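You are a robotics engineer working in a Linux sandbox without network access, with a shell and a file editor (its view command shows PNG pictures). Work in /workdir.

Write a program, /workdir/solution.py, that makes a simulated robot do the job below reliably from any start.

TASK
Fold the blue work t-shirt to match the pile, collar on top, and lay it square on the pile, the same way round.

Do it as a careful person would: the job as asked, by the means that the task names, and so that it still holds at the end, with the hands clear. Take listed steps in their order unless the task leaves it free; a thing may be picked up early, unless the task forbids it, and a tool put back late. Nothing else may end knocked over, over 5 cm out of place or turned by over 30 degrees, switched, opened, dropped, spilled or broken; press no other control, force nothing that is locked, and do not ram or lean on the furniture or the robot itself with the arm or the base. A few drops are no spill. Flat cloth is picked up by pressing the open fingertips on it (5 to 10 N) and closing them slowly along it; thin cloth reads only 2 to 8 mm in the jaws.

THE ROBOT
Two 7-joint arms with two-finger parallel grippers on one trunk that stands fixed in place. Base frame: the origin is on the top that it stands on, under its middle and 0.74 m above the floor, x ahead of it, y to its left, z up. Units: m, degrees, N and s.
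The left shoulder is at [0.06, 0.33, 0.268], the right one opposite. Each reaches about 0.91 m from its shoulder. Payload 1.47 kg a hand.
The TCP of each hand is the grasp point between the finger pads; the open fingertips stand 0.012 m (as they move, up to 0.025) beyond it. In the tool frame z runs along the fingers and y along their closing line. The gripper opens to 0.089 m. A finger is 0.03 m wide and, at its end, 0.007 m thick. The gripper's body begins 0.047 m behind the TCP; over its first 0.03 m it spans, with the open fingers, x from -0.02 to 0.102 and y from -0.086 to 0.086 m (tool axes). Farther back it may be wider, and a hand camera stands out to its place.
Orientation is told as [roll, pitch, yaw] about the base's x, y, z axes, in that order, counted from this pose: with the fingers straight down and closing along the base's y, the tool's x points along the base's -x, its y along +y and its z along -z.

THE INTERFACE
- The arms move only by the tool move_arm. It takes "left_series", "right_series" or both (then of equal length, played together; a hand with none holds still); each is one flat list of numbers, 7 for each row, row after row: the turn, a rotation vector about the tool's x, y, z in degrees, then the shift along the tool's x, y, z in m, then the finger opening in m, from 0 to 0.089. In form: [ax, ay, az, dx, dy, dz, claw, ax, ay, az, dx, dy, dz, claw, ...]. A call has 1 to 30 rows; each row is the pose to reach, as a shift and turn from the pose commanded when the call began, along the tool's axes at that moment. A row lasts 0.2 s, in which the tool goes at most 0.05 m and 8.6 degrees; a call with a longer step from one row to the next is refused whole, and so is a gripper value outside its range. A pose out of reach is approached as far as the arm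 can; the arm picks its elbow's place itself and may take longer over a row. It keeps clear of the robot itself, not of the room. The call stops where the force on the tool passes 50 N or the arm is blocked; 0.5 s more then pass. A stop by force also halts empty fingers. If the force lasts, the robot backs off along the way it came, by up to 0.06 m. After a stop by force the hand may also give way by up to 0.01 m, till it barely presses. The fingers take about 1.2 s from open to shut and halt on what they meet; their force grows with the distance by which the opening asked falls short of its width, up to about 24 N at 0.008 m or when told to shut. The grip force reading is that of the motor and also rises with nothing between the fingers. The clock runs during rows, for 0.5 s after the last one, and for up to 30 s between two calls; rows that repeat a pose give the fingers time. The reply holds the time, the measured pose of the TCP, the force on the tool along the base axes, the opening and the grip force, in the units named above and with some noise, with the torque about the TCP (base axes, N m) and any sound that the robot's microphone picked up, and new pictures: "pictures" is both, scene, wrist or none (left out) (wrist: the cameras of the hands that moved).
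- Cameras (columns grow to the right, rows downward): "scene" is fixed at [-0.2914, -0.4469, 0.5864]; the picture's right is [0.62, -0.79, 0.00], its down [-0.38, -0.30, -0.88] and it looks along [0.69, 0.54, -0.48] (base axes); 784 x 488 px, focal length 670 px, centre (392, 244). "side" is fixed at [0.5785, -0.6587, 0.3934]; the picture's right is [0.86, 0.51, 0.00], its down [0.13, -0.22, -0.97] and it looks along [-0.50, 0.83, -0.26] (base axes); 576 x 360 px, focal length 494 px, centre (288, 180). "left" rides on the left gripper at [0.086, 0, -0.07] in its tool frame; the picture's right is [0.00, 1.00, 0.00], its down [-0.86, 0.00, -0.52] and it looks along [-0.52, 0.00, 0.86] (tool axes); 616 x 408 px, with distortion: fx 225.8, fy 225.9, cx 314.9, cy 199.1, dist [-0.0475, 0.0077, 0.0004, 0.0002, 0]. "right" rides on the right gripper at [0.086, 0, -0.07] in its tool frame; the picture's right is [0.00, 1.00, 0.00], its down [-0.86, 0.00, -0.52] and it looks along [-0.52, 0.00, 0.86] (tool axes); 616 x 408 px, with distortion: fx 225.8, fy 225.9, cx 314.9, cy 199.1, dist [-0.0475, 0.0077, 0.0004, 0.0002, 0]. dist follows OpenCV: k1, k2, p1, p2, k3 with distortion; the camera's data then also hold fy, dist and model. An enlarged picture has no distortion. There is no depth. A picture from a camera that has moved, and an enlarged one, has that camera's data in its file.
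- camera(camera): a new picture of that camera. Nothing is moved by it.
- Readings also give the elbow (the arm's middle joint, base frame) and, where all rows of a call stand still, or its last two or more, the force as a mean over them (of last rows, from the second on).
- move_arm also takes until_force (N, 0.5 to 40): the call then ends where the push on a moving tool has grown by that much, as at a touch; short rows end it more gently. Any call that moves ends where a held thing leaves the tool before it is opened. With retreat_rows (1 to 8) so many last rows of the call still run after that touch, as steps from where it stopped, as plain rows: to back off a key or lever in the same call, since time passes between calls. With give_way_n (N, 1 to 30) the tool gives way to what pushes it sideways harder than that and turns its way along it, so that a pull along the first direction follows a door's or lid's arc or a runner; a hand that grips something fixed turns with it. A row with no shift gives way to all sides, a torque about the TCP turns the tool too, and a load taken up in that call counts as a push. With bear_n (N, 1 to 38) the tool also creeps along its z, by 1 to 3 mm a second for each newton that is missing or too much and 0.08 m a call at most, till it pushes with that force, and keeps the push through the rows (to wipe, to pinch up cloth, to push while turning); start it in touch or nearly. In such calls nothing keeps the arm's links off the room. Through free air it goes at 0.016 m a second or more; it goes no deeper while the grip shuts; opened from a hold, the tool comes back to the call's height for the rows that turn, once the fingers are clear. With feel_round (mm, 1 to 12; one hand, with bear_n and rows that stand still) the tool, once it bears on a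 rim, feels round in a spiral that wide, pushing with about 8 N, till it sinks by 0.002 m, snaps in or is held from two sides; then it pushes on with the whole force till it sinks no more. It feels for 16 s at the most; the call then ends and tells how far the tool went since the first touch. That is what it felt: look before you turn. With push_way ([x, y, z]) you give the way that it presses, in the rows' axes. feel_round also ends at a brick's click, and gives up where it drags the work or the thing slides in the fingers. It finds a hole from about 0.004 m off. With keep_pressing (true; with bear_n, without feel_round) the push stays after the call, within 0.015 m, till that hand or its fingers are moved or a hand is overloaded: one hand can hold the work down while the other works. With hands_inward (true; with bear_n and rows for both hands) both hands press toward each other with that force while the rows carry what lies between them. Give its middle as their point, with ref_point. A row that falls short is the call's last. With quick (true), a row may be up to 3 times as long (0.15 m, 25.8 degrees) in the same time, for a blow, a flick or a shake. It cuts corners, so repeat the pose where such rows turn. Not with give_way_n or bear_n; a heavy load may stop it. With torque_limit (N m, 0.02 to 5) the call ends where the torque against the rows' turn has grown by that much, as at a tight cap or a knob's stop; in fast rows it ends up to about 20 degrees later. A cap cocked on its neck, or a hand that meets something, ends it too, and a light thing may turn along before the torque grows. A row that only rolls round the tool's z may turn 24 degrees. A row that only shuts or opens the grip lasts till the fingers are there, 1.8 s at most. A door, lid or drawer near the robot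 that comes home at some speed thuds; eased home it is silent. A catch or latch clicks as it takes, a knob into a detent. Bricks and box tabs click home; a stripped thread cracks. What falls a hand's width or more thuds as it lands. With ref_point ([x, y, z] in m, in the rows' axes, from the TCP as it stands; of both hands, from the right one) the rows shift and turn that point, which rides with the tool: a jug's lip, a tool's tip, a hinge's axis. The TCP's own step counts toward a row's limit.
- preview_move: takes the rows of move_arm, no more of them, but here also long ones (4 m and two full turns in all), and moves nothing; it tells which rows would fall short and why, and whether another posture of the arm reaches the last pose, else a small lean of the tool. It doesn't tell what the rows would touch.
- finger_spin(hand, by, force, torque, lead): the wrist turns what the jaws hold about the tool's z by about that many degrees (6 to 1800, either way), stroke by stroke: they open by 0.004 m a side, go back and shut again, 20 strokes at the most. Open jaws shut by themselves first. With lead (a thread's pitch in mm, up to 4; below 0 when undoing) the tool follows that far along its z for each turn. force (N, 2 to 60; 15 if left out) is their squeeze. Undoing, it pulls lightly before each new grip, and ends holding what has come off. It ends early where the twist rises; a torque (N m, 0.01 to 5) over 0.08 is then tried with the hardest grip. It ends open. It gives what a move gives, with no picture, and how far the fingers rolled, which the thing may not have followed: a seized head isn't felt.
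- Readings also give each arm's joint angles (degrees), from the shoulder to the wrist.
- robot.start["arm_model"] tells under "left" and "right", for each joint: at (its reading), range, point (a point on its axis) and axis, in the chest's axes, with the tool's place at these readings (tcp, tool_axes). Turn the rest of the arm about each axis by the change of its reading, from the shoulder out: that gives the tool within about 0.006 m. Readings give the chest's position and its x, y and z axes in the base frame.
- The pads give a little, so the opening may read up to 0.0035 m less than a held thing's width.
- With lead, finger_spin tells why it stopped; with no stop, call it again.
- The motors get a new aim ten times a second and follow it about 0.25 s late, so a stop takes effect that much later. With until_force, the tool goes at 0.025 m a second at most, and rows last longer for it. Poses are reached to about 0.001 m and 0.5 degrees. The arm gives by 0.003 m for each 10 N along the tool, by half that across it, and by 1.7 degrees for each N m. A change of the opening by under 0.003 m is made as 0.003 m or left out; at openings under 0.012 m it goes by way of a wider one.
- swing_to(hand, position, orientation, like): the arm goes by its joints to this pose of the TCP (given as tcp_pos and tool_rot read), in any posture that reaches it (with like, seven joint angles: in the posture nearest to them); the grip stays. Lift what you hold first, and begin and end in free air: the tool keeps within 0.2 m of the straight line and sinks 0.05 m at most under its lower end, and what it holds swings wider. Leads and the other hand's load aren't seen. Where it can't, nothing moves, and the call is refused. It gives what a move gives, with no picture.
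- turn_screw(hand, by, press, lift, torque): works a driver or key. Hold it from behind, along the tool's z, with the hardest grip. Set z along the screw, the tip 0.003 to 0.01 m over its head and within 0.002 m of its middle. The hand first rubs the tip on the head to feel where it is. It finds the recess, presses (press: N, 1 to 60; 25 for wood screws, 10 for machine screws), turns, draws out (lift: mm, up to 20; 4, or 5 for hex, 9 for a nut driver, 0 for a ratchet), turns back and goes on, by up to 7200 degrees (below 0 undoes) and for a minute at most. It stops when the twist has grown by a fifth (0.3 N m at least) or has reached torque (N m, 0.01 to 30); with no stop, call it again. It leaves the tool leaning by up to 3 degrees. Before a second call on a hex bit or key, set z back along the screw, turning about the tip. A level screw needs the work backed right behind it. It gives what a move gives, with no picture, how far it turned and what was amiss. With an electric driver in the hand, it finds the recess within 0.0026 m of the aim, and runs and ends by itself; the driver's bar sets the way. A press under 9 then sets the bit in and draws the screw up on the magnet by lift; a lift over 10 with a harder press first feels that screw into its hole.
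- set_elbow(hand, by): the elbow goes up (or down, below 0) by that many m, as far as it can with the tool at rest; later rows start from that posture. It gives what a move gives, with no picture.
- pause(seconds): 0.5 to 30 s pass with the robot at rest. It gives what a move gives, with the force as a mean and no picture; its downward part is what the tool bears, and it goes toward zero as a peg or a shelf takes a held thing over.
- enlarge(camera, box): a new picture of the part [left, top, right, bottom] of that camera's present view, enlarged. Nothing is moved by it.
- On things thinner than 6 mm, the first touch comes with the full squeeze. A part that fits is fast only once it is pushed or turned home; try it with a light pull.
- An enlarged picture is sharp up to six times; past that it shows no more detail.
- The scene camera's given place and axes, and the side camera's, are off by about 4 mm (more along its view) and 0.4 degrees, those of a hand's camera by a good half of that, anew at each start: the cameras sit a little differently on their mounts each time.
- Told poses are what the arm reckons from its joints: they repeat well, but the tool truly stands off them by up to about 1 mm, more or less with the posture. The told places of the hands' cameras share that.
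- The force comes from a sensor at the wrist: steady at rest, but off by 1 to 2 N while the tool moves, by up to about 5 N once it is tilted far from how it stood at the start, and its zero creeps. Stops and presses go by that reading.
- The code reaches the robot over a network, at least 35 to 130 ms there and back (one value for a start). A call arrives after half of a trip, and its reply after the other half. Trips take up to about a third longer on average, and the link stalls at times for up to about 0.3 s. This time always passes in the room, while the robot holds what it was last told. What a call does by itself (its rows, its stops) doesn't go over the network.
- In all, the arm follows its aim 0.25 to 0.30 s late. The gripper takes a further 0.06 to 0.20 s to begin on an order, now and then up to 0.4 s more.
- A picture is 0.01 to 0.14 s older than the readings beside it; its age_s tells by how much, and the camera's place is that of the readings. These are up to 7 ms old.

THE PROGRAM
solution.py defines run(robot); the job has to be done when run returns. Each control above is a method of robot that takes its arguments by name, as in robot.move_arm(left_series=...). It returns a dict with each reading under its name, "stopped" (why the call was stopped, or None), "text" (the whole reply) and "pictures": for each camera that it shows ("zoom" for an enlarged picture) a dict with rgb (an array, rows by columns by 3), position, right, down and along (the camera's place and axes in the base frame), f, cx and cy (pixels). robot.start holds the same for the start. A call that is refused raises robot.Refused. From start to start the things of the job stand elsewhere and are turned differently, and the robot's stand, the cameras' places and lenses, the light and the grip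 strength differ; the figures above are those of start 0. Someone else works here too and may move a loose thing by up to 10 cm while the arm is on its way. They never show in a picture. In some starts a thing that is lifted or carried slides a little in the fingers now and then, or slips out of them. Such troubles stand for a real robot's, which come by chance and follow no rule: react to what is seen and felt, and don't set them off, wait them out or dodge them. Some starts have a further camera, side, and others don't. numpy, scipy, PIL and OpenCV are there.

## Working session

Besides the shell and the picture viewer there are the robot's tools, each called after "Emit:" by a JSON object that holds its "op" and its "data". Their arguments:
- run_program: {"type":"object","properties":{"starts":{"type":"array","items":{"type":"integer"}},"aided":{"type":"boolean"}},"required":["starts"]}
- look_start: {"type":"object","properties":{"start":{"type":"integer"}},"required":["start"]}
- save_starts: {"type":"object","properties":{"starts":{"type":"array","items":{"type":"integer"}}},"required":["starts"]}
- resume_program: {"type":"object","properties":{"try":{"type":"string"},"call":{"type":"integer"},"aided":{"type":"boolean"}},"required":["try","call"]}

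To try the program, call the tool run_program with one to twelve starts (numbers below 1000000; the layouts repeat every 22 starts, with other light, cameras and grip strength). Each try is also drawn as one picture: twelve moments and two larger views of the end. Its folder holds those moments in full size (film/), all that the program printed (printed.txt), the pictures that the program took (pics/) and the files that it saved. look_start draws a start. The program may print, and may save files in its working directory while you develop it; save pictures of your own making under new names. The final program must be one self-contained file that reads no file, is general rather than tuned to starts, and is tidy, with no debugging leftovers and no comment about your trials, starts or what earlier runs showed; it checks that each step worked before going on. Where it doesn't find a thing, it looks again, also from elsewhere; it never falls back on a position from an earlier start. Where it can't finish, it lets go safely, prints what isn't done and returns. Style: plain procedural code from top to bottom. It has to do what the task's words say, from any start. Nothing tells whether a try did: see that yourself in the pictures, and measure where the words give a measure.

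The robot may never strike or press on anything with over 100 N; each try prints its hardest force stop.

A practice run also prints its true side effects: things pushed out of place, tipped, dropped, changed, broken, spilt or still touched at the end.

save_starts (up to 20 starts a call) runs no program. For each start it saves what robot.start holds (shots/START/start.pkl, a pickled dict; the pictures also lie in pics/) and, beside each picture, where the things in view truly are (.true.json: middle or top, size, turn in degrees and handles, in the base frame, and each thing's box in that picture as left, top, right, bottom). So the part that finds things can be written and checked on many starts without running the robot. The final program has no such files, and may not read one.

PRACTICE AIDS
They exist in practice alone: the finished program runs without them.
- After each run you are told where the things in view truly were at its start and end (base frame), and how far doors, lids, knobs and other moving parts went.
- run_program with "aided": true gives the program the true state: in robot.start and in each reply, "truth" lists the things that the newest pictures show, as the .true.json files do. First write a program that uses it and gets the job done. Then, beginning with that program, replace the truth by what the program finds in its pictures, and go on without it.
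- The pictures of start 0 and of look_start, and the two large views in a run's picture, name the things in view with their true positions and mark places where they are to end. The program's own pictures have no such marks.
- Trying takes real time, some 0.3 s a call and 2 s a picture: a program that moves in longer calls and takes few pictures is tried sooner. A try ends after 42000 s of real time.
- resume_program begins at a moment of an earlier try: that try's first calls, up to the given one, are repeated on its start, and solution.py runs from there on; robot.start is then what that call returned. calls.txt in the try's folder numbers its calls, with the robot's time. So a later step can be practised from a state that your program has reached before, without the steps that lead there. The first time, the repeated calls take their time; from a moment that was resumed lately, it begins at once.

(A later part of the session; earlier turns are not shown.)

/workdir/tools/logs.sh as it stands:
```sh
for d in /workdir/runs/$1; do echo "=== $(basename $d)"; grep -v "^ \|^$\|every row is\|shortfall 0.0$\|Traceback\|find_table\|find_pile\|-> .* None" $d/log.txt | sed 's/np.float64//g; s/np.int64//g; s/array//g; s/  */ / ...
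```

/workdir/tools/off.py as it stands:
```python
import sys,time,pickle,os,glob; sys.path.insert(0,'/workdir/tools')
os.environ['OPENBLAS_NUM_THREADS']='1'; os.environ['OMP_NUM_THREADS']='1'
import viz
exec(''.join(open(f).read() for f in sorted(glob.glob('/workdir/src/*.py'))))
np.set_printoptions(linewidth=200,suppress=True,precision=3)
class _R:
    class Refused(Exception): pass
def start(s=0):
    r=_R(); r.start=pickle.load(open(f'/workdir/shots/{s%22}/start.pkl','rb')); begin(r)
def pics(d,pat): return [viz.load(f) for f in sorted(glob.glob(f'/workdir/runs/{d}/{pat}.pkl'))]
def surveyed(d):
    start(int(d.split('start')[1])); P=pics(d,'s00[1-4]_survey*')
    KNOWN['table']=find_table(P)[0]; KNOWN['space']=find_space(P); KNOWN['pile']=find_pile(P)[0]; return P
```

```bash
cd /workdir && bash tools/logs.sh '027*' xxxx | grep -E 'taut|start|!!.*short|plans|PRINT|pinched|STOP' | cut -c1-170; python3 tools/packs.py '027*' 440 1 1; python3 tools/flare.py '027*'
```

```text
=== 027_start40
[17 28] plans 9 19.0s [23, 24, 25, 27] price 8 40.0 [ .106 .086 .414 -.282]
[25 69] pinched [-.047 .186 .007] [ .418 -.167 .004] [5.9 3.7]
[28 79] taut .551 -> .651 lean [22. 39.] w [5.3 3.1] dF [.9 .6]
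[39 97] plans 8 12.0s [16, 20, 22, 22] price 3 40.0 [ .321 .202 .593 -.122]
[47 133] pinched [.264 .194 .003] [ .555 -.063 .003] [3.7 4. ]
[50 142] taut .387 -> .411 lean [40. 36.] w [3.7 4. ] dF [1.7 2.1]
[61 163] plans 24 26.3s [35, 36, 40, 40] price 21 105.0 [ .29 .247 .443 -.323]
[69 209] pinched [ .518 -.079 .003] [ .28 -.253 .003] [4. 4.3]
[72 218] taut .528 -> .587 lean [ 8. 10.] w [4. 4.3] dF [2.1 1.9]
[90 249] plans 2 45.7s [12, 12, 13, 17] price 0 37.93807551668331 [ .656 -.291 .734 -.392]
[98 295] pinched [ .209 -.053 .012] [ .305 -.021 .007] [6.8 6.8]
[101 306] taut .109 -> .127 lean [82. 4.] w [5.9 6.5] dF [1.7 2.6]
=== 027_start47
[15 24] plans 18 21.5s [9, 9, 9, 10] price 2 -5.0 [.258 .513 .216 .035]
[23 68] pinched [.268 .614 .004] [.298 .055 .004] [4.8 4.4]
[26 77] taut .549 -> .649 lean [33. 32.] w [4.4 4.4] dF [.9 1.2]
[37 94] plans 8 11.3s [12, 13, 15, 17] price 3 .0 [.508 .508 .508 .085]
[45 131] pinched [.495 .468 .003] [.466 .072 .003] [2.4 3.2]
[45 131] PRINT Setback in lay_flat: the left hand does not hold the cloth
[52 148] plans 8 11.8s [12, 13, 15, 17] price 3 .0 [.508 .508 .508 .085]
[60 186] pinched [.492 .462 .003] [.459 .078 .003] [4.8 4.4]
[63 195] taut .386 -> .407 lean [39. 45.] w [4.8 4. ] dF [1.9 2. ]
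[74 219] plans 24 22.2s [22, 22, 23, 37] price 15 70.0 [ .549 .496 .347 -.058]
[82 265] pinched [.488 .165 .003] [.21 .179 .003] [3.6 5.2]
[85 273] taut .530 -> .567 lean [19. 13.] w [3.6 5.2] dF [1.9 2.4]
[101 295] plans 3 40.0s [10, 37, 41, 62] price 0 4.62989934252775 [ .508 -.169 .518 -.288]
[109 346] pinched [.306 .301 .005] [.401 .272 .01 ] [7.2 7.2]
[112 358] taut .100 -> .119 lean [28. 7.] w [6.8 6.4] dF [2.5 2.1]
=== 027_start49
[17 28] plans 9 19.1s [22, 23, 25, 25] price 10 30.0 [ .105 .101 .345 -.315]
[25 66] pinched [.017 .148 .007] [ .525 -.129 .004] [4.6 3. ]
[28 77] taut .551 -> .651 lean [25. 33.] w [4.6 3. ] dF [.6 .2]
[41 96] plans 8 12.3s [18, 19, 22, 23] price 5 45.0 [ .287 .236 .586 -.063]
[49 132] pinched [.31 .178 .003] [ .527 -.153 .003] [2.7 4.2]
[52 141] taut .388 -> .420 lean [40. 27.] w [2.7 4.2] dF [3. 2.]
[63 162] plans 24 27.2s [66, 69, 70, 71] price 50 110.0 [ .257 .266 .459 -.288]
[71 208] pinched [ .509 -.026 .004] [ .283 -.235 .003] [4.2 4.6]
[74 218] taut .528 -> .587 lean [20. 11.] w [4.2 4.6] dF [2.5 2.2]
[92 248] plans 2 41.7s [42, 45, 49, 49] price 0 51.92793471757386 [ .562 -.279 .682 -.373]
[100 295] pinched [ .166 -.049 .008] [.289 .002 .009] [8. 7.2]
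[103 306] taut .135 -> .144 lean [88. 7.] w [6.5 6.8] dF [1.3 1.2]
=== 027_start54
[17 33] plans 9 18.6s [24, 26, 26, 27] price 12 .0 [ .188 .35 .188 -.13 ]
[25 71] pinched [.34 .282 .005] [ .189 -.277 .007] [6. 4.1]
[28 81] taut .549 -> .650 lean [28. 29.] w [4.8 4.1] dF [1. 1.1]
[39 94] plans 4 11.2s [43, 45, 45, 47] price 29 .0 [ .442 .214 .442 -.209]
[47 132] pinched [.416 .314 .003] [ .429 -.083 .003] [4.8 3.2]
[50 141] taut .388 -> .419 lean [31. 36.] w [4.8 2.7] dF [3.4 2.6]
[61 163] plans 24 23.4s [34, 34, 35, 37] price 22 -90.0 [ .256 .207 .256 -.383]
[69 210] pinched [ .135 -.099 .004] [ .429 -.111 .003] [4.4 4.4]
[72 218] taut .529 -> .582 lean [20. 2.] w [4.4 4.1] dF [2.4 2.2]
[90 248] plans 2 45.9s [40, 48, 60, 65] price 0 .23955075642294332 [ .298 -.506 .299 -.626]
[96 290] PRINT Setback in lay_on_pile: the shirt has been moved
[106 315] plans 2 40.6s [45, 47, 62, 75] price 0 .3226813600296339 [ .298 -.506 .298 -.626]
[114 365] pinched [ .398 -.114 .015] [ .313 -.112 .007] [6.8 7.1]
[117 377] taut .098 -> .117 lean [84. 17.] w [6.8 6.8] dF [2.1 1.6]
=== 027_start59
[17 28] plans 9 18.8s [58, 58, 59, 60] price 42 45.0 [ .062 .093 .401 -.246]
[25 70] pinched [-.067 .182 .009] [ .456 -.106 .003] [4.8 4. ]
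[28 80] taut .553 -> .653 lean [16. 38.] w [4.8 4. ] dF [.2 .9]
[41 98] plans 4 10.3s [39, 41, 43, 45] price 23 45.0 [ .257 .248 .556 -.051]
[49 132] pinched [.224 .235 .006] [ .532 -.014 .003] [4. 3.6]
[52 142] taut .388 -> .424 lean [39. 27.] w [4. 3.6] dF [2.9 2.8]
[63 164] plans 24 25.1s [51, 53, 56, 61] price 38 85.0 [ .377 .107 .326 -.481]
[71 211] pinched [ .486 -.003 .002] [ .317 -.229 .004] [3.6 4.8]
[74 219] taut .529 -> .574 lean [10. 14.] w [3.6 4.8] dF [2.2 2.8]
[92 250] plans 2 41.5s [7, 9, 10, 12] price 0 49.507754994948584 [ .607 -.193 .698 -.271]
[100 296] pinched [ .204 -.143 .013] [ .294 -.146 .006] [6.8 5.2]
[103 307] taut .103 -> .120 lean [65. 8.] w [6.4 4.8] dF [2.3 2.5]
=== 027_start68
[17 32] plans 18 20.7s [17, 17, 18, 18] price 5 -160.0 [ .366 .18 .53 -.271]
[25 72] pinched [.183 .273 .009] [ .297 -.289 .003] [4.3 6. ]
[28 81] taut .549 -> .650 lean [12. 18.] w [4.3 6. ] dF [.6 .6]
[41 100] plans 12 12.6s [22, 22, 22, 22] price 4 -180.0 [ .226 .316 .226 -.107]
[49 134] pinched [.171 .052 .003] [ .341 -.307 .003] [4.8 2.8]
[52 144] taut .390 -> .430 lean [62. 55.] w [4.8 2.8] dF [2.7 2.8]
[63 162] plans 24 26.5s [19, 19, 20, 22] price 9 90.0 [ .304 .363 .304 -.227]
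[71 214] pinched [ .233 -.033 .003] [ .555 -.019 .003] [4.8 4.1]
[74 223] taut .528 -> .589 lean [11. 3.] w [4.3 4.1] dF [1. .9]
[92 256] plans 2 167.8s [51, 52, 59, 63] price 0 174.54742690148544 [.076 .643 .064 .523]
[100 303] pinched [.448 .085 .006] [.358 .09 .014] [8.4 7.6]
[103 314] taut .102 -> .118 lean [ 6. 81.] w [7.6 6.9] dF [2.3 2.2]
027_40 held wall [123 126 125 125] p  46 w 6.8 pack [130 142 146] flare  15 cuff [109 -77] -> [138 -44] hem 36 -> 82
       laid far  [136 131 123 116] p  54 w 6.8 pack [135 128 120] flare   9 cuff [ 91 -81] -> [128 -13] hem 57 -> 13
027_47 held wall [106 116 119 116] p  28 w 7.2 pack [128 133 137] flare  20 cuff [ 96 -75] -> [120 -38] hem 45 -> 78
       laid far  [149 147 138 126] p  70 w 7.2 pack [147 141 139] flare  13 cuff [ 98 -49] -> [123 -13] hem 89 -> 0
027_49 held wall [143 131 130 128] p  50 w 7.2 pack [138 135 137] flare  31 cuff [ 91 -67] -> [143  33] hem 155 -> 131
       laid far  [123 123 120 116] p  82 w 8.0 pack [131 128 128] flare -10 cuff [ 89 -93] -> [130 -18] hem 56 -> 20
027_54 held wall [129 126 126 123] p  45 w 7.1 pack [135 138 144] flare  35 cuff [110 -72] -> [135 -37] hem 47 -> 85
       laid far  [142 129 125 122] p  39 w 6.8 pack [128 134 129] flare  -7 cuff [ 97 -76] -> [146  19] hem 78 -> 32
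027_59 held wall [118 125 124 108] p  45 w 5.2 pack [121 129 131] flare  34 cuff [190 113] -> [189 119] hem 35 -> 62
       laid far  [147 131 118 122] p  44 w 6.8 pack [152 156 146] flare  12 cuff [ 96 -81] -> [117  34] hem 63 -> 71
027_68 laid wall [127 121 118 110] p  51 w 8.4 pack [ 95 123 140] flare  56 cuff [ 59 -27] -> [111  -9] hem 96 -> 57
       held far  [116 114 115 117] p  38 w 7.6 pack [145 138 144] flare   0 cuff [105 -99] -> [128 -58] hem 8 -> 22
```

View /workdir/view/a.jpg

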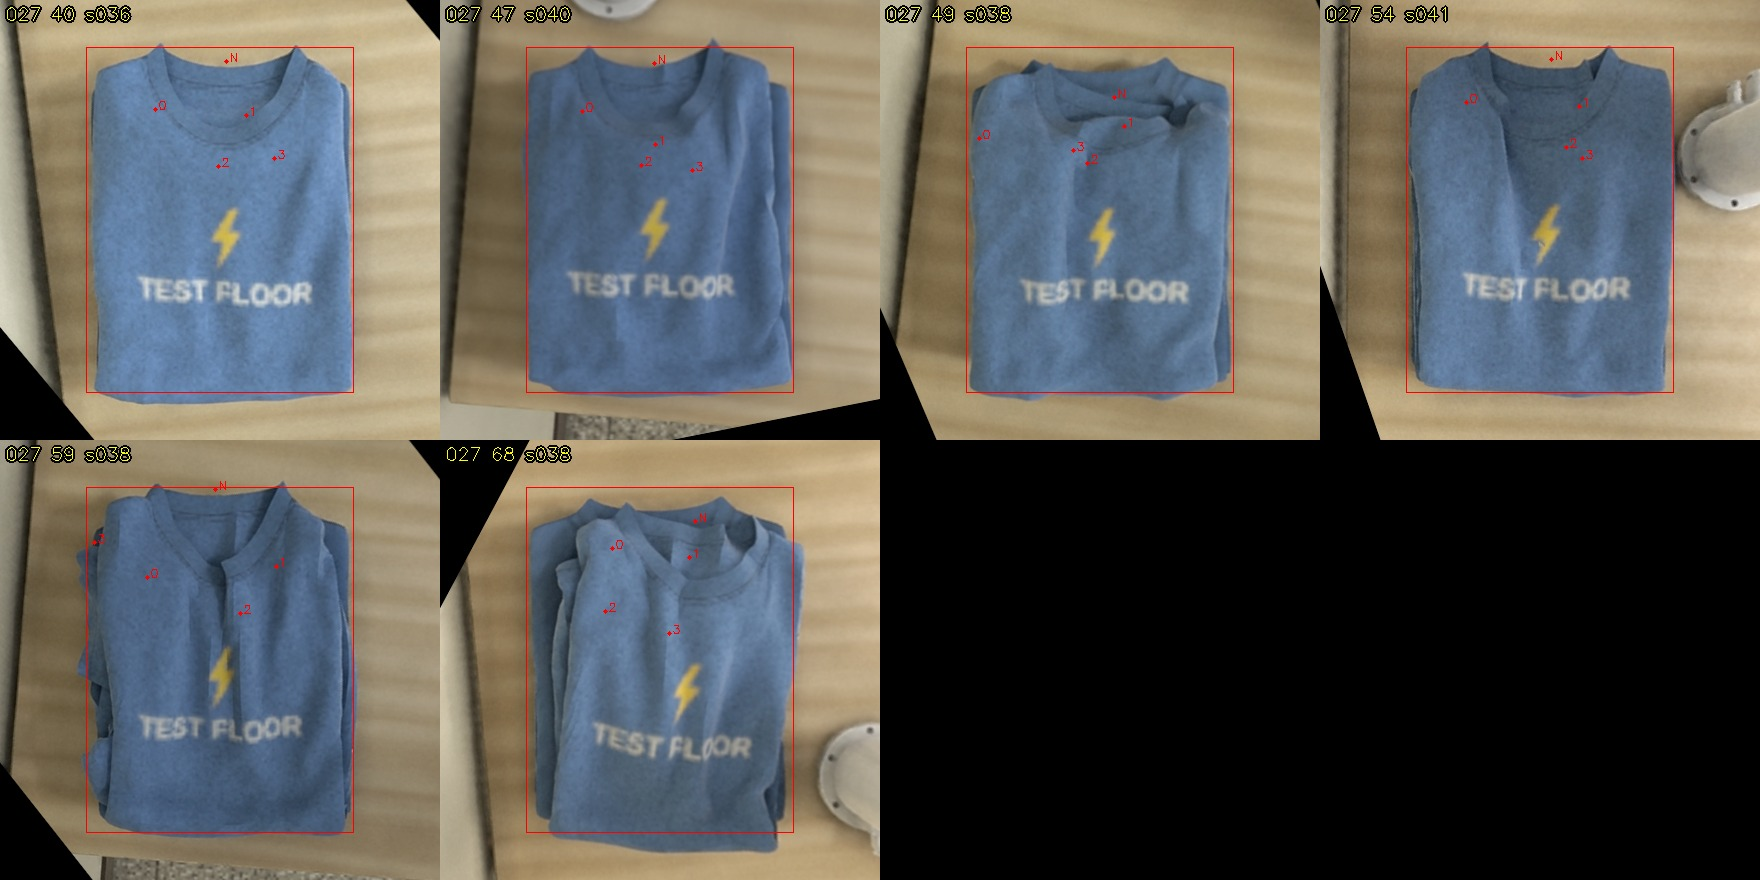

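```bash
cd /workdir && python3 tools/packs.py '027*' 440 4 1; python3 tools/tops.py '027*' .003 'flat|sides|pile|hem' 6; cat tools/strips.py; cat tools/p4.py; cat tools/hangs.py; cat tools/trace.py; cat tools/flare.py
```

```text
# strips in the lettering's frame: half widths, pinches; picture in view/b.jpg
exec(open('/workdir/tools/off.py').read())
ims=[]; A=np.array([-.39,-.33,-.22,-.112,0,.1,.16]); print('stations',A)
for d in sorted(sum([glob.glob('runs/'+a) for a in sys.argv[1].split(',')],[])):
    fs=sorted(glob.glob(d+'/s*lay_on_pile_*T.pkl')); pr=[(f,g) for f,g in zip(fs,fs[1:]) if 'leftT' in f and 'rightT' in g]
    if not pr: continue
    P=list(map(viz.load,pr[0])); KNOWN.update(P[0]['known']); c=find_shirt(P,.008); F=find_print(P,depth_in(c)>.02,.012)
    if F is None: continue
    L=open(d+'/log.txt').read(); num=lambda s:np.array(re.findall(r'-?\d+\.?\d*',s),float)
    m=re.search(r'== lay_on_pile.*?pinched([^\n]*)',L,re.S); v=num(m.group(1)) if m else np.zeros(8); pin=to_frame(F,v[:6].reshape(2,3))
    h=num((['0 '*6]+re.findall(r'  at ([^\n]*?) err',L[:L.index('== lay_on_pile')]))[-1]).reshape(2,3); held=np.sign(to_frame(F,h)[:,1].mean())
    for sg in (1,-1):
        e=[sg*to_frame(F,edge_along(c,from_frame(F,(a,0)),F[2]+90*sg))[1] for a in A]; k=np.argmax(sg*pin[:,1])
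        print(d[5:].replace('start','') if sg>0 else ' '*6,'held' if sg==held else 'laid',np.int32(np.round(np.array(e)*1000)),'pinch %3d w %.1f'%(1000*sg*pin[k,1],v[6+k]),'THIN' if 0<v[6+k]<5.2 else '')
    res=.002; U=from_frame(F,np.stack(np.meshgrid(np.arange(.29,-.47,-res),np.arange(.2,-.2,-res),indexing='ij'),-1))
    im=np.dstack([blend(P,[seen_at(p,p['rgb'][...,k]*1.,U,.008) for p in P],U) for k in range(3)]); im=np.uint8(np.clip(255*(im/255)**.8,0,255)).copy()
    px=lambda q:np.int32((np.array([.29,.2])-q)/res)[::-1]
    for t in P[0]['truth'] or P[1]['truth'] or []:
        if t['name'].startswith('blue'):
            for k,Q in enumerate(t['own_corners']+[t['neck']]): q=px(to_frame(F,Q)); cv2.circle(im,q,2,(255,0,0),-1); cv2.putText(im,'0123N'[k],q+[3,0],0,.4,(255,0,0),1)
    for q,w in zip(pin,v[6:]): cv2.circle(im,px(q),4,(255,255,0) if w<5.2 else (0,255,0),1)
    for q in to_frame(F,h): cv2.drawMarker(im,px(q),(255,255,255),0,7)
    ims.append(viz.label(im,d[5:].replace('_start',' ')))
viz.tile(ims,8,'view/b.jpg')
# truth of neck and hem corners in the pile's frame through P4
exec(open('/workdir/tools/off.py').read())
for d in sorted(sum([glob.glob('runs/'+a) for a in sys.argv[1].split(',')],[])):
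    fs=[f for f in sorted(glob.glob(d+'/s*.pkl')) if 'lay_on_pile' in f or 'square' in f or 'check' in f]
    if not fs: continue
    P=[pickle.load(open(f,'rb')) for f in fs]
    piles=[t for p in P for t in p['truth'] or [] if t['name'].startswith('folded')]
    if not piles: continue
    t=max(piles,key=lambda t:t['centre'][2]); F=np.array([*t['centre'][:2],t['yaw']+90]); K=P[-1]['known']['pile']
    print(d,'pile',F,'measured off',to_frame(F,K),round(wrapped(K[2]-F[2]),1)); last=None
    for f,p in zip(fs,P):
        for t in p['truth'] or []:
            if t['name'].startswith('blue') and ('_z' in f or 'square' in f or 'check' in f):
                g=lambda q:np.round(np.r_[to_frame(F,np.array(q)),q[2]]*1000).astype(int)
                row=np.array([g(t['neck']),g(t['centre']),*map(g,t['own_corners'][:2])])
                if last is None or np.abs(row-last).max()>4: print('  ',f.split('/')[-1][5:-4].replace('lay_on_pile_','')[:14].ljust(14),'N',row[0],'C',row[1],'hem',row[2],row[3])
                last=row; T=t
    if last is not None: print('   corners',*[g(q)[:2] for q in T['corners']],'top',T['top_z'])
# crops of the fixed cameras' snaps round the hanging shirt: hangs.py RUNS PATTERN [size] [cols]
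exec(open('/workdir/tools/off.py').read())
ims=[]; S=int(sys.argv[3]) if len(sys.argv)>3 else 300; R=float(sys.argv[5]) if len(sys.argv)>5 else .27
for d in sorted(sum([glob.glob('runs/'+p) for p in sys.argv[1].split(',')],[])):
    for f in sorted(glob.glob(d+'/s*.pkl')):
        if not re.search(sys.argv[2],f): continue
        p=viz.load(f); t=[t for t in p['truth'] or [] if t['name'].startswith('blue')]
        if not t: continue
        c=np.array(t[0].get('centre') or t[0].get('center') or t[0]['pos']); u,v=viz.project(p,c); h=p['f']*R/((c-p['position'])@p['along'])
        M=np.array([[S/2/h,0,S/2-u*S/2/h],[0,S/2/h,S/2-v*S/2/h]]); im=np.uint8(255*(cv2.warpAffine(p['rgb'],M,(S,S),flags=cv2.INTER_CUBIC)/255)**.7).copy()
        for k,Q in enumerate(t[0]['own_corners']+[t[0]['neck']]):
            q=np.int32(M@[*viz.project(p,np.array(Q)),1]); cv2.circle(im,q,2,(255,0,0),-1); cv2.putText(im,'0123N'[k],q+[3,0],0,.4,(255,0,0),1)
        ims.append(viz.label(im,d[5:].replace('_start',' ')+' '+' '.join(f[:-4].split('_')[-2:])))
viz.tile(ims,int(sys.argv[4]) if len(sys.argv)>4 else 6,'view/c.jpg')
# own corners through P4, in the frame of the hands (toward collar, toward wall side, up)
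exec(open('/workdir/tools/off.py').read())
num=lambda s:np.array(re.findall(r'-?\d+\.?\d*',s),float)
for d in sorted(sum([glob.glob('runs/'+a) for a in sys.argv[1].split(',')],[])):
    fs=[f for f in sorted(glob.glob(d+'/s*.pkl')) if 'lay_on_pile' in f or 'check' in f or 'square' in f]
    L=open(d+'/log.txt').read()
    if '== lay_on_pile' not in L: continue
    L=L[L.index('== lay_on_pile'):]; pin=num(re.search(r'pinched([^\n]*)',L).group(1))[:6].reshape(2,3)
    print(d); last=None; seen=set()
    for f in fs:
        p=pickle.load(open(f,'rb')); pile=p['known']['pile']; tag=re.search(r'_z(\d\d)',f); tag=tag.group(0) if tag else ('strip' if 'lay_on' in f else 'pack')
        for t in p['truth'] or []:
            if t['name'].startswith('blue') and tag not in seen:
                seen.add(tag)
                if tag=='strip':
                    a=bearing(pin[0]-pin[1])+90; a+=180*(heading(a)@(np.array(t['neck'])[:2]-pin.mean(0)[:2])<0); F=np.array([*pin.mean(0)[:2],a])
                else: F=pile
                g=lambda q:'%5d%5d%4d'%tuple(np.round(np.r_[to_frame(F,np.array(q)),q[2]]*1000))
                print('  ',tag.ljust(6),*[n+g(q) for n,q in zip(('N','| h0','| h1','| c2','| c3'),[t['neck']]+t['own_corners'])], '| C',g(t['centre']))
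# flare of the pack's shoulders against the strip's half widths and the pinch
exec(open('/workdir/tools/off.py').read())
def raw(p,U,h):
    r=np.concatenate([U,np.full(U.shape[:-1]+(1,),h)],-1)-p['position']; d=r@p['along']
    return cv2.remap(p['rgb'],np.float32(p['cx']+p['f']*(r@p['right'])/d-.5),np.float32(p['cy']+p.get('fy',p['f'])*(r@p['down'])/d-.5),cv2.INTER_LINEAR)
num=lambda s:np.array(re.findall(r'-?\d+\.?\d*',s),float)
for d in sorted(sum([glob.glob('runs/'+a) for a in sys.argv[1].split(',')],[])):
    fs=sorted(glob.glob(d+'/s*lay_on_pile_*T.pkl')); pr=[(f,g) for f,g in zip(fs,fs[1:]) if 'leftT' in f and 'rightT' in g]
    zs=sorted(glob.glob(d+'/s*pack*zoom.pkl'))[:4]
    if not pr or not zs: continue
    P=list(map(viz.load,pr[0])); KNOWN.update(P[0]['known']); c=find_shirt(P,.008); F=find_print(P,depth_in(c)>.02,.012)
    if F is None: continue
    L=open(d+'/log.txt').read()
    m=re.search(r'== lay_on_pile.*?pinched([^\n]*)',L,re.S); v=num(m.group(1)); pin=to_frame(F,v[:6].reshape(2,3))
    h=num((['0 '*6]+re.findall(r'  at ([^\n]*?) err',L[:L.index('== lay_on_pile')]))[-1]).reshape(2,3); held=np.sign(to_frame(F,h)[:,1].mean())
    Z=[viz.load(f) for f in zs]; pile=Z[0]['known']['pile']; Z.sort(key=lambda p:np.linalg.norm(p['position'][:2]-pile[:2])); z=Z[0]
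    T=lambda h:(lambda im:(im[...,2]-im[...,0])/(im[...,2]+im[...,0]+20))(raw(z,GRID,h)*1.)
    _bm=blue_map; blue_map=lambda pictures,places,height:looked_up(T(height),places)
    G=find_print([z],outside(pile,FOLDED,GRID)<-.02,.085); blue_map=_bm
    if G is None: continue
    pk=ndimage.binary_fill_holes(T(.07)>BLUE); tr=[t for t in z['truth'] or [] if t['name'].startswith('blue')]
    st=[t for p in P for t in p['truth'] or [] if t['name'].startswith('blue')]
    n0=to_frame(F,st[0]['neck']) if st else np.zeros(2); n1=to_frame(G,tr[0]['neck']) if tr else np.zeros(2)
    for sg in (1,-1):
        e=[sg*to_frame(F,edge_along(c,from_frame(F,(a,0)),F[2]+90*sg))[1] for a in (-.36,-.112,.05,.16)]; k=np.argmax(sg*pin[:,1])
        g=[sg*to_frame(G,edge_along(pk,from_frame(G,(a,0)),G[2]+90*sg))[1] for a in (-.06,.05,.16)]
        cuffs=''
        if st and tr:
            j=2+np.argmin([sg*to_frame(F,q)[1] for q in st[0]['own_corners'][2:]]); j=2 if sg<0 else 3
            hm=0 if sg>0 else 1
            cuffs='cuff %s -> %s hem %d -> %d'%(np.int32(1000*to_frame(F,st[0]['own_corners'][j])*[1,sg]),np.int32(1000*to_frame(G,tr[0]['own_corners'][j])*[1,sg]),1000*sg*to_frame(F,st[0]['own_corners'][hm])[1],1000*sg*to_frame(G,tr[0]['own_corners'][hm])[1])
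        print(d[5:].replace('start','') if sg>0 else ' '*6,'held' if sg==held else 'laid','wall' if sg>0 else 'far ',np.int32(np.round(np.array(e)*1000)),'p %3d w %.1f'%(1000*sg*pin[k,1],v[6+k]),'pack',np.int32(np.round(np.array(g)*1000)),'flare %3d'%(1000*(g[2]-sg*n1[1]-e[3]+sg*n0[1])),cuffs)
```

View /workdir/view/a.jpg

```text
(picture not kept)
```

View /workdir/view/b.jpg

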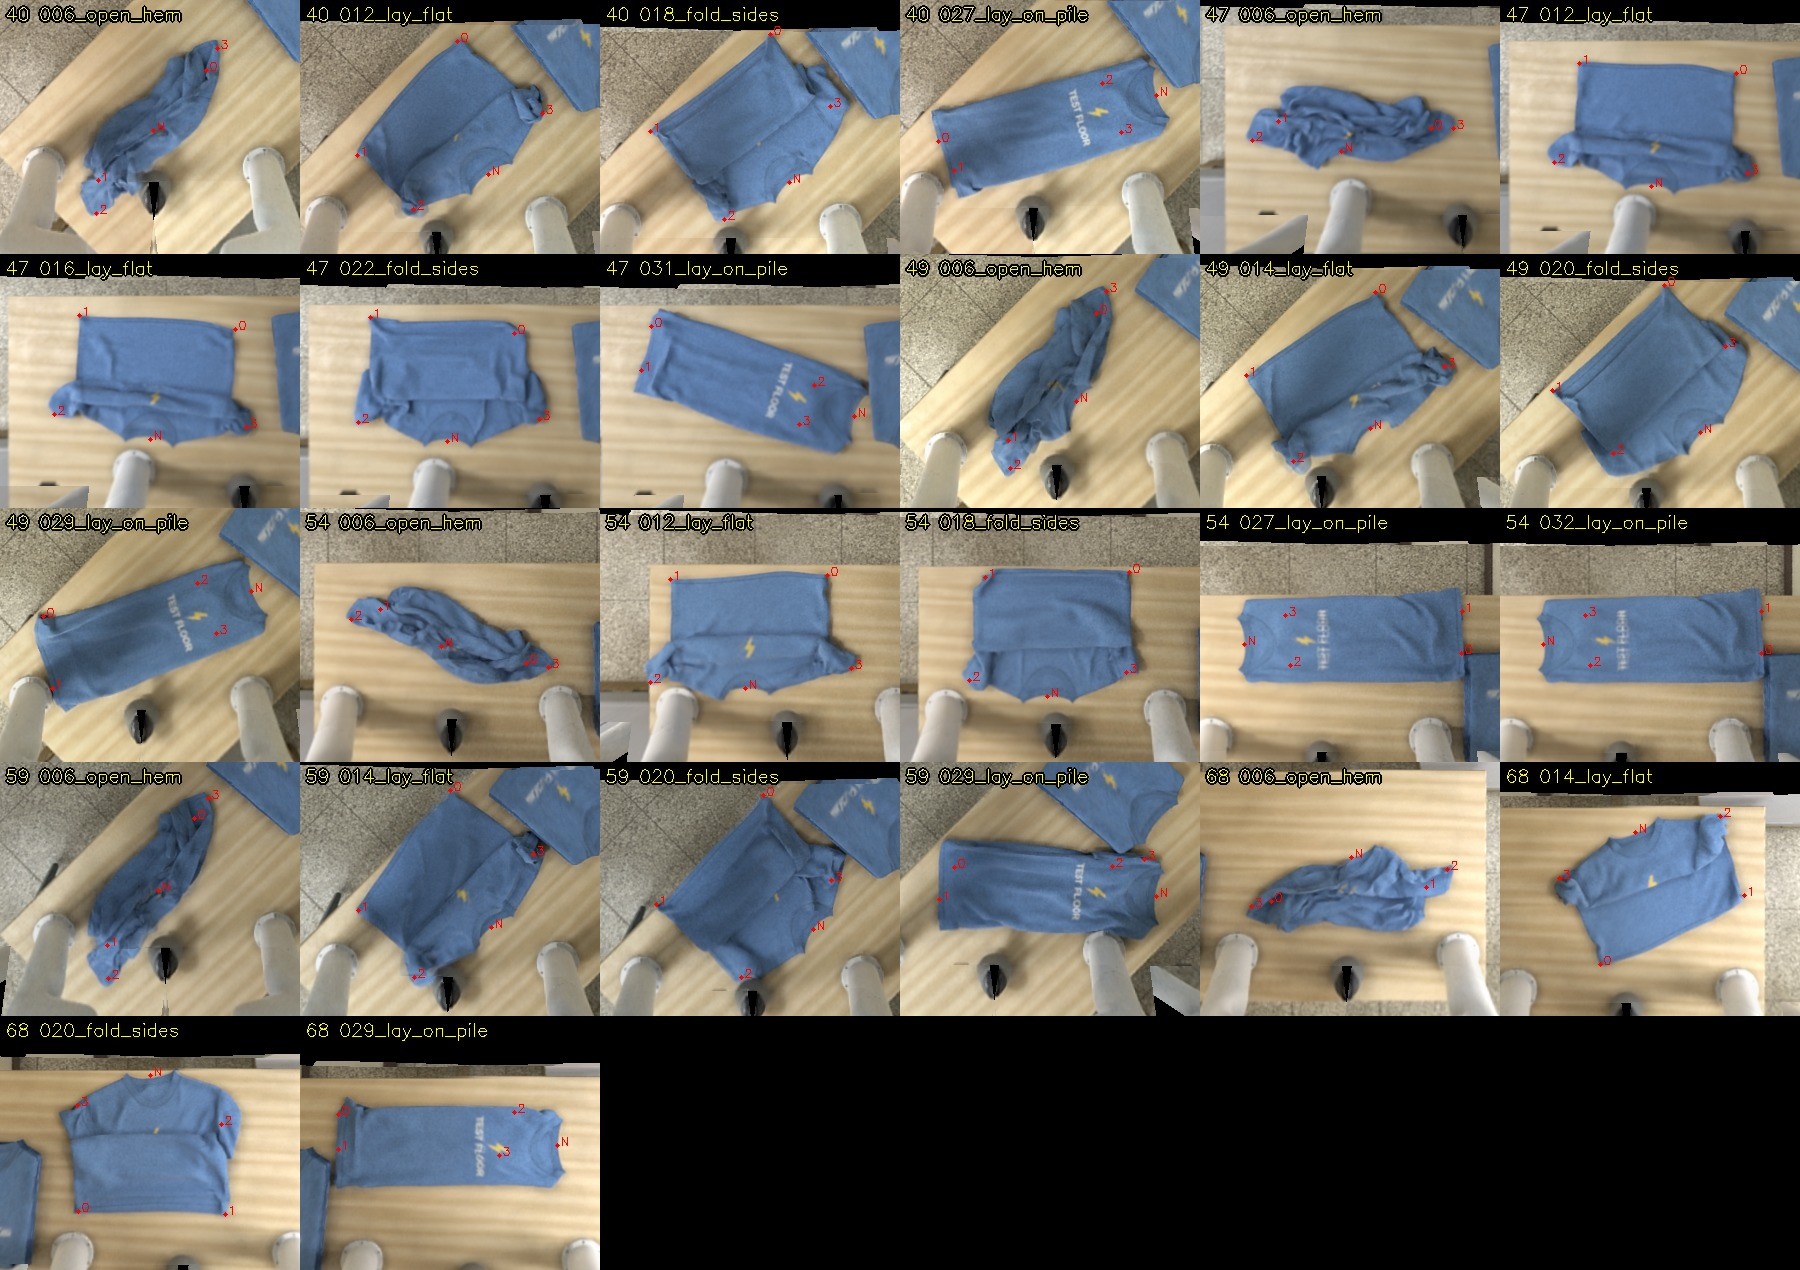

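```bash
cd /workdir && python3 tools/trace.py '027*'; for s in 49 68 40; do echo == $s; sed -n '/== lay_on_pile/,$p' runs/027_start$s/log.txt | tail -22 | cut -c1-190; done; python3 tools/hangs.py '027_start59,027_start49,027_start68' '(fold_sides|lay_on_pile)_z' 300 6
```

```text
runs/027_start40
   strip  N  347  -13   2 | h0 -317   60   2 | h1 -299  -35   1 | c2  203   72   1 | c3  211  -87   9 | C    41    0   8
   _z42   N  182    8  85 | h0  178   71 109 | h1  150  -25 125 | c2  146    8 186 | c3  213  -48 204 | C   182    8 269
   _z27   N  186   10  61 | h0  148   77  63 | h1  134  -14  64 | c2   87    1  69 | c3  134  -42  96 | C    74    3 145
   pack   N  165   -7  61 | h0  115   68  63 | h1  109  -28  73 | c2   56    1  74 | c3   64  -57  88 | C   -18   -1  75
runs/027_start47
   strip  N  352    6   2 | h0 -310   85   2 | h1 -299  -51   2 | c2  212   59   1 | c3  203  -66  16 | C    46    3   9
   _z41   N  216   17  96 | h0  170   69 113 | h1  146   11 134 | c2  148   21 178 | c3  220  -28 223 | C   181   12 275
   _z27   N  197   15  20 | h0  134   81  60 | h1   99    4  60 | c2   78   20  64 | c3  122  -26  97 | C    67   12 147
   pack   N  164    6  61 | h0  114   81  60 | h1   78    5  67 | c2   56   19  68 | c3   52  -34  94 | C   -21    7  77
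runs/027_start49
   strip  N  341   13   2 | h0 -263  184   2 | h1 -323  -25   2 | c2  201   99   1 | c3  195  -61   6 | C    34   26   8
   _z41   N  165  -15 104 | h0  134  116 120 | h1  148  -27 117 | c2  133   11 198 | c3  178   13 190 | C   148    5 278
   _z28   N  132  -18  61 | h0   96  120  60 | h1  106  -26  61 | c2   68   12  66 | c3  122   27  75 | C    59   10 155
   pack   N  128  -15  61 | h0   85  126  69 | h1   97  -26  63 | c2   59   13  64 | c3   72   28  95 | C   -26   10  80
runs/027_start54
   strip  N  344   22   2 | h0 -309   33   2 | h1 -308  -93   2 | c2  203   81   1 | c3  222  -67  10 | C    40   -1   8
   _z42   N  210    7  94 | h0  151   26 110 | h1  173   -9 122 | c2  157   -8 184 | c3  221  -40 196 | C   183    4 267
   _z28   N  204   -2  20 | h0  148   82  64 | h1  135  -28  62 | c2   97  -21  80 | c3  125  -39  86 | C    73   -5 140
   pack   N  168  -12  60 | h0  122   77  74 | h1  119  -41  69 | c2   76  -28  82 | c3   65  -45  95 | C   -12   -4  75
runs/027_start59
   strip  N  342  -16   2 | h0 -265   51   2 | h1 -306  -45   2 | c2  207   69   1 | c3  303   95  11 | C    50   10  11
   _z42   N  221   20  89 | h0  148   82 129 | h1  172  -12 112 | c2  151    9 188 | c3  194  137 126 | C   180   24 268
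   _z27   N  201   10  10 | h0  108   78  60 | h1  126  -52  61 | c2   70  -19  66 | c3  148  141  53 | C    69   14 139
   pack   N  178    5  61 | h0   87   76  60 | h1   97  -59  62 | c2   48  -21  64 | c3  123  132  62 | C   -14   12  75
runs/027_start68
   strip  N  342   15   2 | h0 -318   70   2 | h1 -312  -34   2 | c2  208  106  15 | c3  170  -24   1 | C    37    2   9
   _z41   N  226   -9 100 | h0  182   74 104 | h1  177   11 113 | c2  206   94 213 | c3  179   25 187 | C   184   19 273
   _z26   N  186  -15  58 | h0  145   67  60 | h1  141   -5  62 | c2  104   66  87 | c3   72   -1  79 | C    68    0 147
   pack   N  144  -37  60 | h0  117   50  67 | h1  108  -30  67 | c2   51   57  85 | c3   27  -10  70 | C   -31   -8  76
== 49
[92 248]   find_print [  0.278  -0.118 -70.286]
[92 248]  plans 2 41.7s [42, 45, 49, 49] price 0 51.92793471757386 [ 0.562 -0.279  0.682 -0.373]
[95 287]  at [ 0.165 -0.046  0.14 ] [0.292 0.004 0.129] err [0.001 0.002] dq [8. 9.] w [88.9 88.9] F [1. 1.]
[96 287]   !! preview_move every row is in reach 
[96 287]   shortfall 0.0
[99 289]  at [ 0.162 -0.047  0.021] [0.288 0.001 0.007] err [0.001 0.   ] dq [3. 3.] w [69.9 69.9] F [1. 0.]
[100 295]  pinched [ 0.166 -0.049  0.008] [0.289 0.002 0.009] [8.  7.2]
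[101 297]  at [ 0.162 -0.044  0.207] [ 0.286 -0.     0.195] err [0.005 0.005] dq [3. 5.] w [6.8 6.8] F [2. 1.]
[102 302]  at [ 0.388 -0.524  0.418] [ 0.483 -0.602  0.413] err [0.004 0.002] dq [4. 8.] w [6.5 6.8] F [7. 3.]
[103 306]   stop stopped in row 12 (right hand): the force on the tool change
[103 306]  taut 0.135 -> 0.144 lean [88.  7.] w [6.5 6.8] dF [1.3 1.2]
[106 309]  at [ 0.462 -0.435  0.28 ] [ 0.567 -0.513  0.271] err [0.003 0.001] dq [1. 1.] w [6.1 6.8] F [5. 1.]
[109 313]  at [ 0.575 -0.289  0.095] [ 0.676 -0.37   0.085] err [0.001 0.001] dq [1. 0.] w [6.1 6.8] F [3. 1.]
[111 316]  at [ 0.576 -0.291  0.193] [ 0.679 -0.37   0.184] err [0.001 0.   ] dq [1. 0.] w [35.3 35. ] F [4. 1.]
[111 316]    -> lay_on_pile None
[111 316] == check_pile () wall 2805
[112 322]  at [0.382 0.241 0.526] [ 0.381 -0.239  0.526] err [0.002 0.001] dq [1. 4.] w [88.5 88.9] F [1. 0.]
[115 329]  at [0.382 0.239 0.523] [ 0.49  -0.444  0.49 ] err [0.002 0.001] dq [2. 2.] w [88.5 88.9] F [0. 1.]
[125 333]  at [0.38  0.24  0.526] [ 0.38  -0.24   0.524] err [0.001 0.001] dq [0. 0.] w [88.5 88.9] F [0. 1.]
[125 333]   find_print [   0.584   -0.4   -129.05 ]
[125 333]    -> check_pile None
[125 333] END wall 2823
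== 68
[92 256]   find_print [  0.397  -0.022 -89.646]
[92 256]  plans 2 167.8s [51, 52, 59, 63] price 0 174.54742690148544 [0.076 0.643 0.064 0.523]
[95 295]  at [0.448 0.087 0.128] [0.348 0.087 0.14 ] err [0.002 0.002] dq [5. 2.] w [88.3 88.8] F [0. 0.]
[96 295]   !! preview_move every row is in reach 
[96 295]   shortfall 0.0
[99 298]  at [0.447 0.086 0.008] [0.348 0.087 0.017] err [0.001 0.001] dq [2. 2.] w [69.6 69.6] F [0. 1.]
[100 303]  pinched [0.448 0.085 0.006] [0.358 0.09  0.014] [8.4 7.6]
[101 304]  at [0.447 0.088 0.195] [0.35  0.086 0.203] err [0.005 0.006] dq [3. 1.] w [7.6 6.9] F [1. 2.]
[102 310]  at [0.406 0.602 0.413] [0.397 0.513 0.422] err [0.002 0.001] dq [5. 0.] w [7.6 6.9] F [1. 1.]
[103 314]   stop stopped in row 16 (right hand): the force on the tool change
[103 314]  taut 0.102 -> 0.118 lean [ 6. 81.] w [7.6 6.9] dF [2.3 2.2]
[106 318]  at [0.254 0.619 0.269] [0.246 0.518 0.279] err [0.001 0.   ] dq [2. 4.] w [7.6 6.4] F [1. 1.]
[109 322]  at [0.072 0.631 0.085] [0.063 0.532 0.096] err [0.001 0.002] dq [7. 8.] w [7.6 6.4] F [1. 2.]
[111 326]  at [0.073 0.629 0.178] [0.076 0.525 0.194] err [0.001 0.002] dq [5. 4.] w [34.4 34.4] F [1. 0.]
[111 326]    -> lay_on_pile None
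[111 326] == check_pile () wall 3001
[112 333]  at [0.382 0.242 0.525] [ 0.382 -0.238  0.525] err [0.003 0.002] dq [2. 3.] w [88.8 88.8] F [0. 0.]
[115 342]  at [0.235 0.593 0.49 ] [ 0.38  -0.24   0.525] err [0.001 0.001] dq [3. 2.] w [88.8 88.8] F [0. 0.]
[125 348]  at [0.38  0.24  0.524] [ 0.381 -0.24   0.525] err [0.001 0.001] dq [2. 0.] w [88.8 88.8] F [0. 0.]
[125 348]   find_print [  0.142   0.59  -10.687]
[125 348]    -> check_pile None
[125 348] END wall 3022
== 40
[86 246]  at [0.381 0.24  0.525] [ 0.378 -0.24   0.525] err [0.001 0.002] dq [0. 1.] w [88.7 88.3] F [1. 1.]
[90 249]   find_print [  0.288  -0.139 -75.254]
[90 249]  plans 2 45.7s [12, 12, 13, 17] price 0 37.93807551668331 [ 0.656 -0.291  0.734 -0.392]
[93 288]  at [ 0.202 -0.052  0.139] [ 0.306 -0.021  0.129] err [0.002 0.001] dq [7. 6.] w [88.7 88.3] F [0. 0.]
[94 288]   !! preview_move every row is in reach 
[94 288]   shortfall 0.0
[97 290]  at [ 0.202 -0.052  0.018] [ 0.304 -0.022  0.008] err [0.002 0.   ] dq [7. 6.] w [70.1 69.8] F [0. 0.]
[98 295]  pinched [ 0.209 -0.053  0.012] [ 0.305 -0.021  0.007] [6.8 6.8]
[99 297]  at [ 0.203 -0.049  0.206] [ 0.304 -0.023  0.196] err [0.005 0.004] dq [11.  7.] w [6.5 6.8] F [1. 1.]
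[100 302]  at [ 0.407 -0.513  0.421] [ 0.463 -0.589  0.415] err [0.001 0.003] dq [12. 11.] w [6.5 6.5] F [1. 1.]
[101 306]  taut 0.109 -> 0.127 lean [82.  4.] w [5.9 6.5] dF [1.7 2.6]
[104 310]  at [ 0.52  -0.414  0.279] [ 0.589 -0.502  0.27 ] err [0.001 0.001] dq [1. 4.] w [5.9 6.5] F [1. 2.]
[107 314]  at [ 0.664 -0.3    0.095] [ 0.734 -0.391  0.087] err [0.001 0.002] dq [0. 2.] w [5.9 6.5] F [2. 3.]
[109 317]  at [ 0.665 -0.302  0.194] [ 0.735 -0.39   0.186] err [0.001 0.001] dq [1. 2.] w [35.3 34.4] F [1. 0.]
[109 317]    -> lay_on_pile None
[109 317] == check_pile () wall 2874
[110 323]  at [0.38  0.241 0.523] [ 0.38  -0.241  0.525] err [0.003 0.001] dq [2. 1.] w [88.3 88.7] F [1. 0.]
[113 330]  at [0.382 0.239 0.525] [ 0.525 -0.431  0.491] err [0.001 0.002] dq [2. 2.] w [88.7 88.7] F [1. 0.]
[123 335]  at [0.38  0.24  0.524] [ 0.381 -0.24   0.524] err [0.001 0.002] dq [0. 1.] w [88.7 88.7] F [0. 0.]
[123 335]   find_print [   0.634   -0.393 -144.75 ]
[123 335]    -> check_pile None
[123 335] END wall 2892
```

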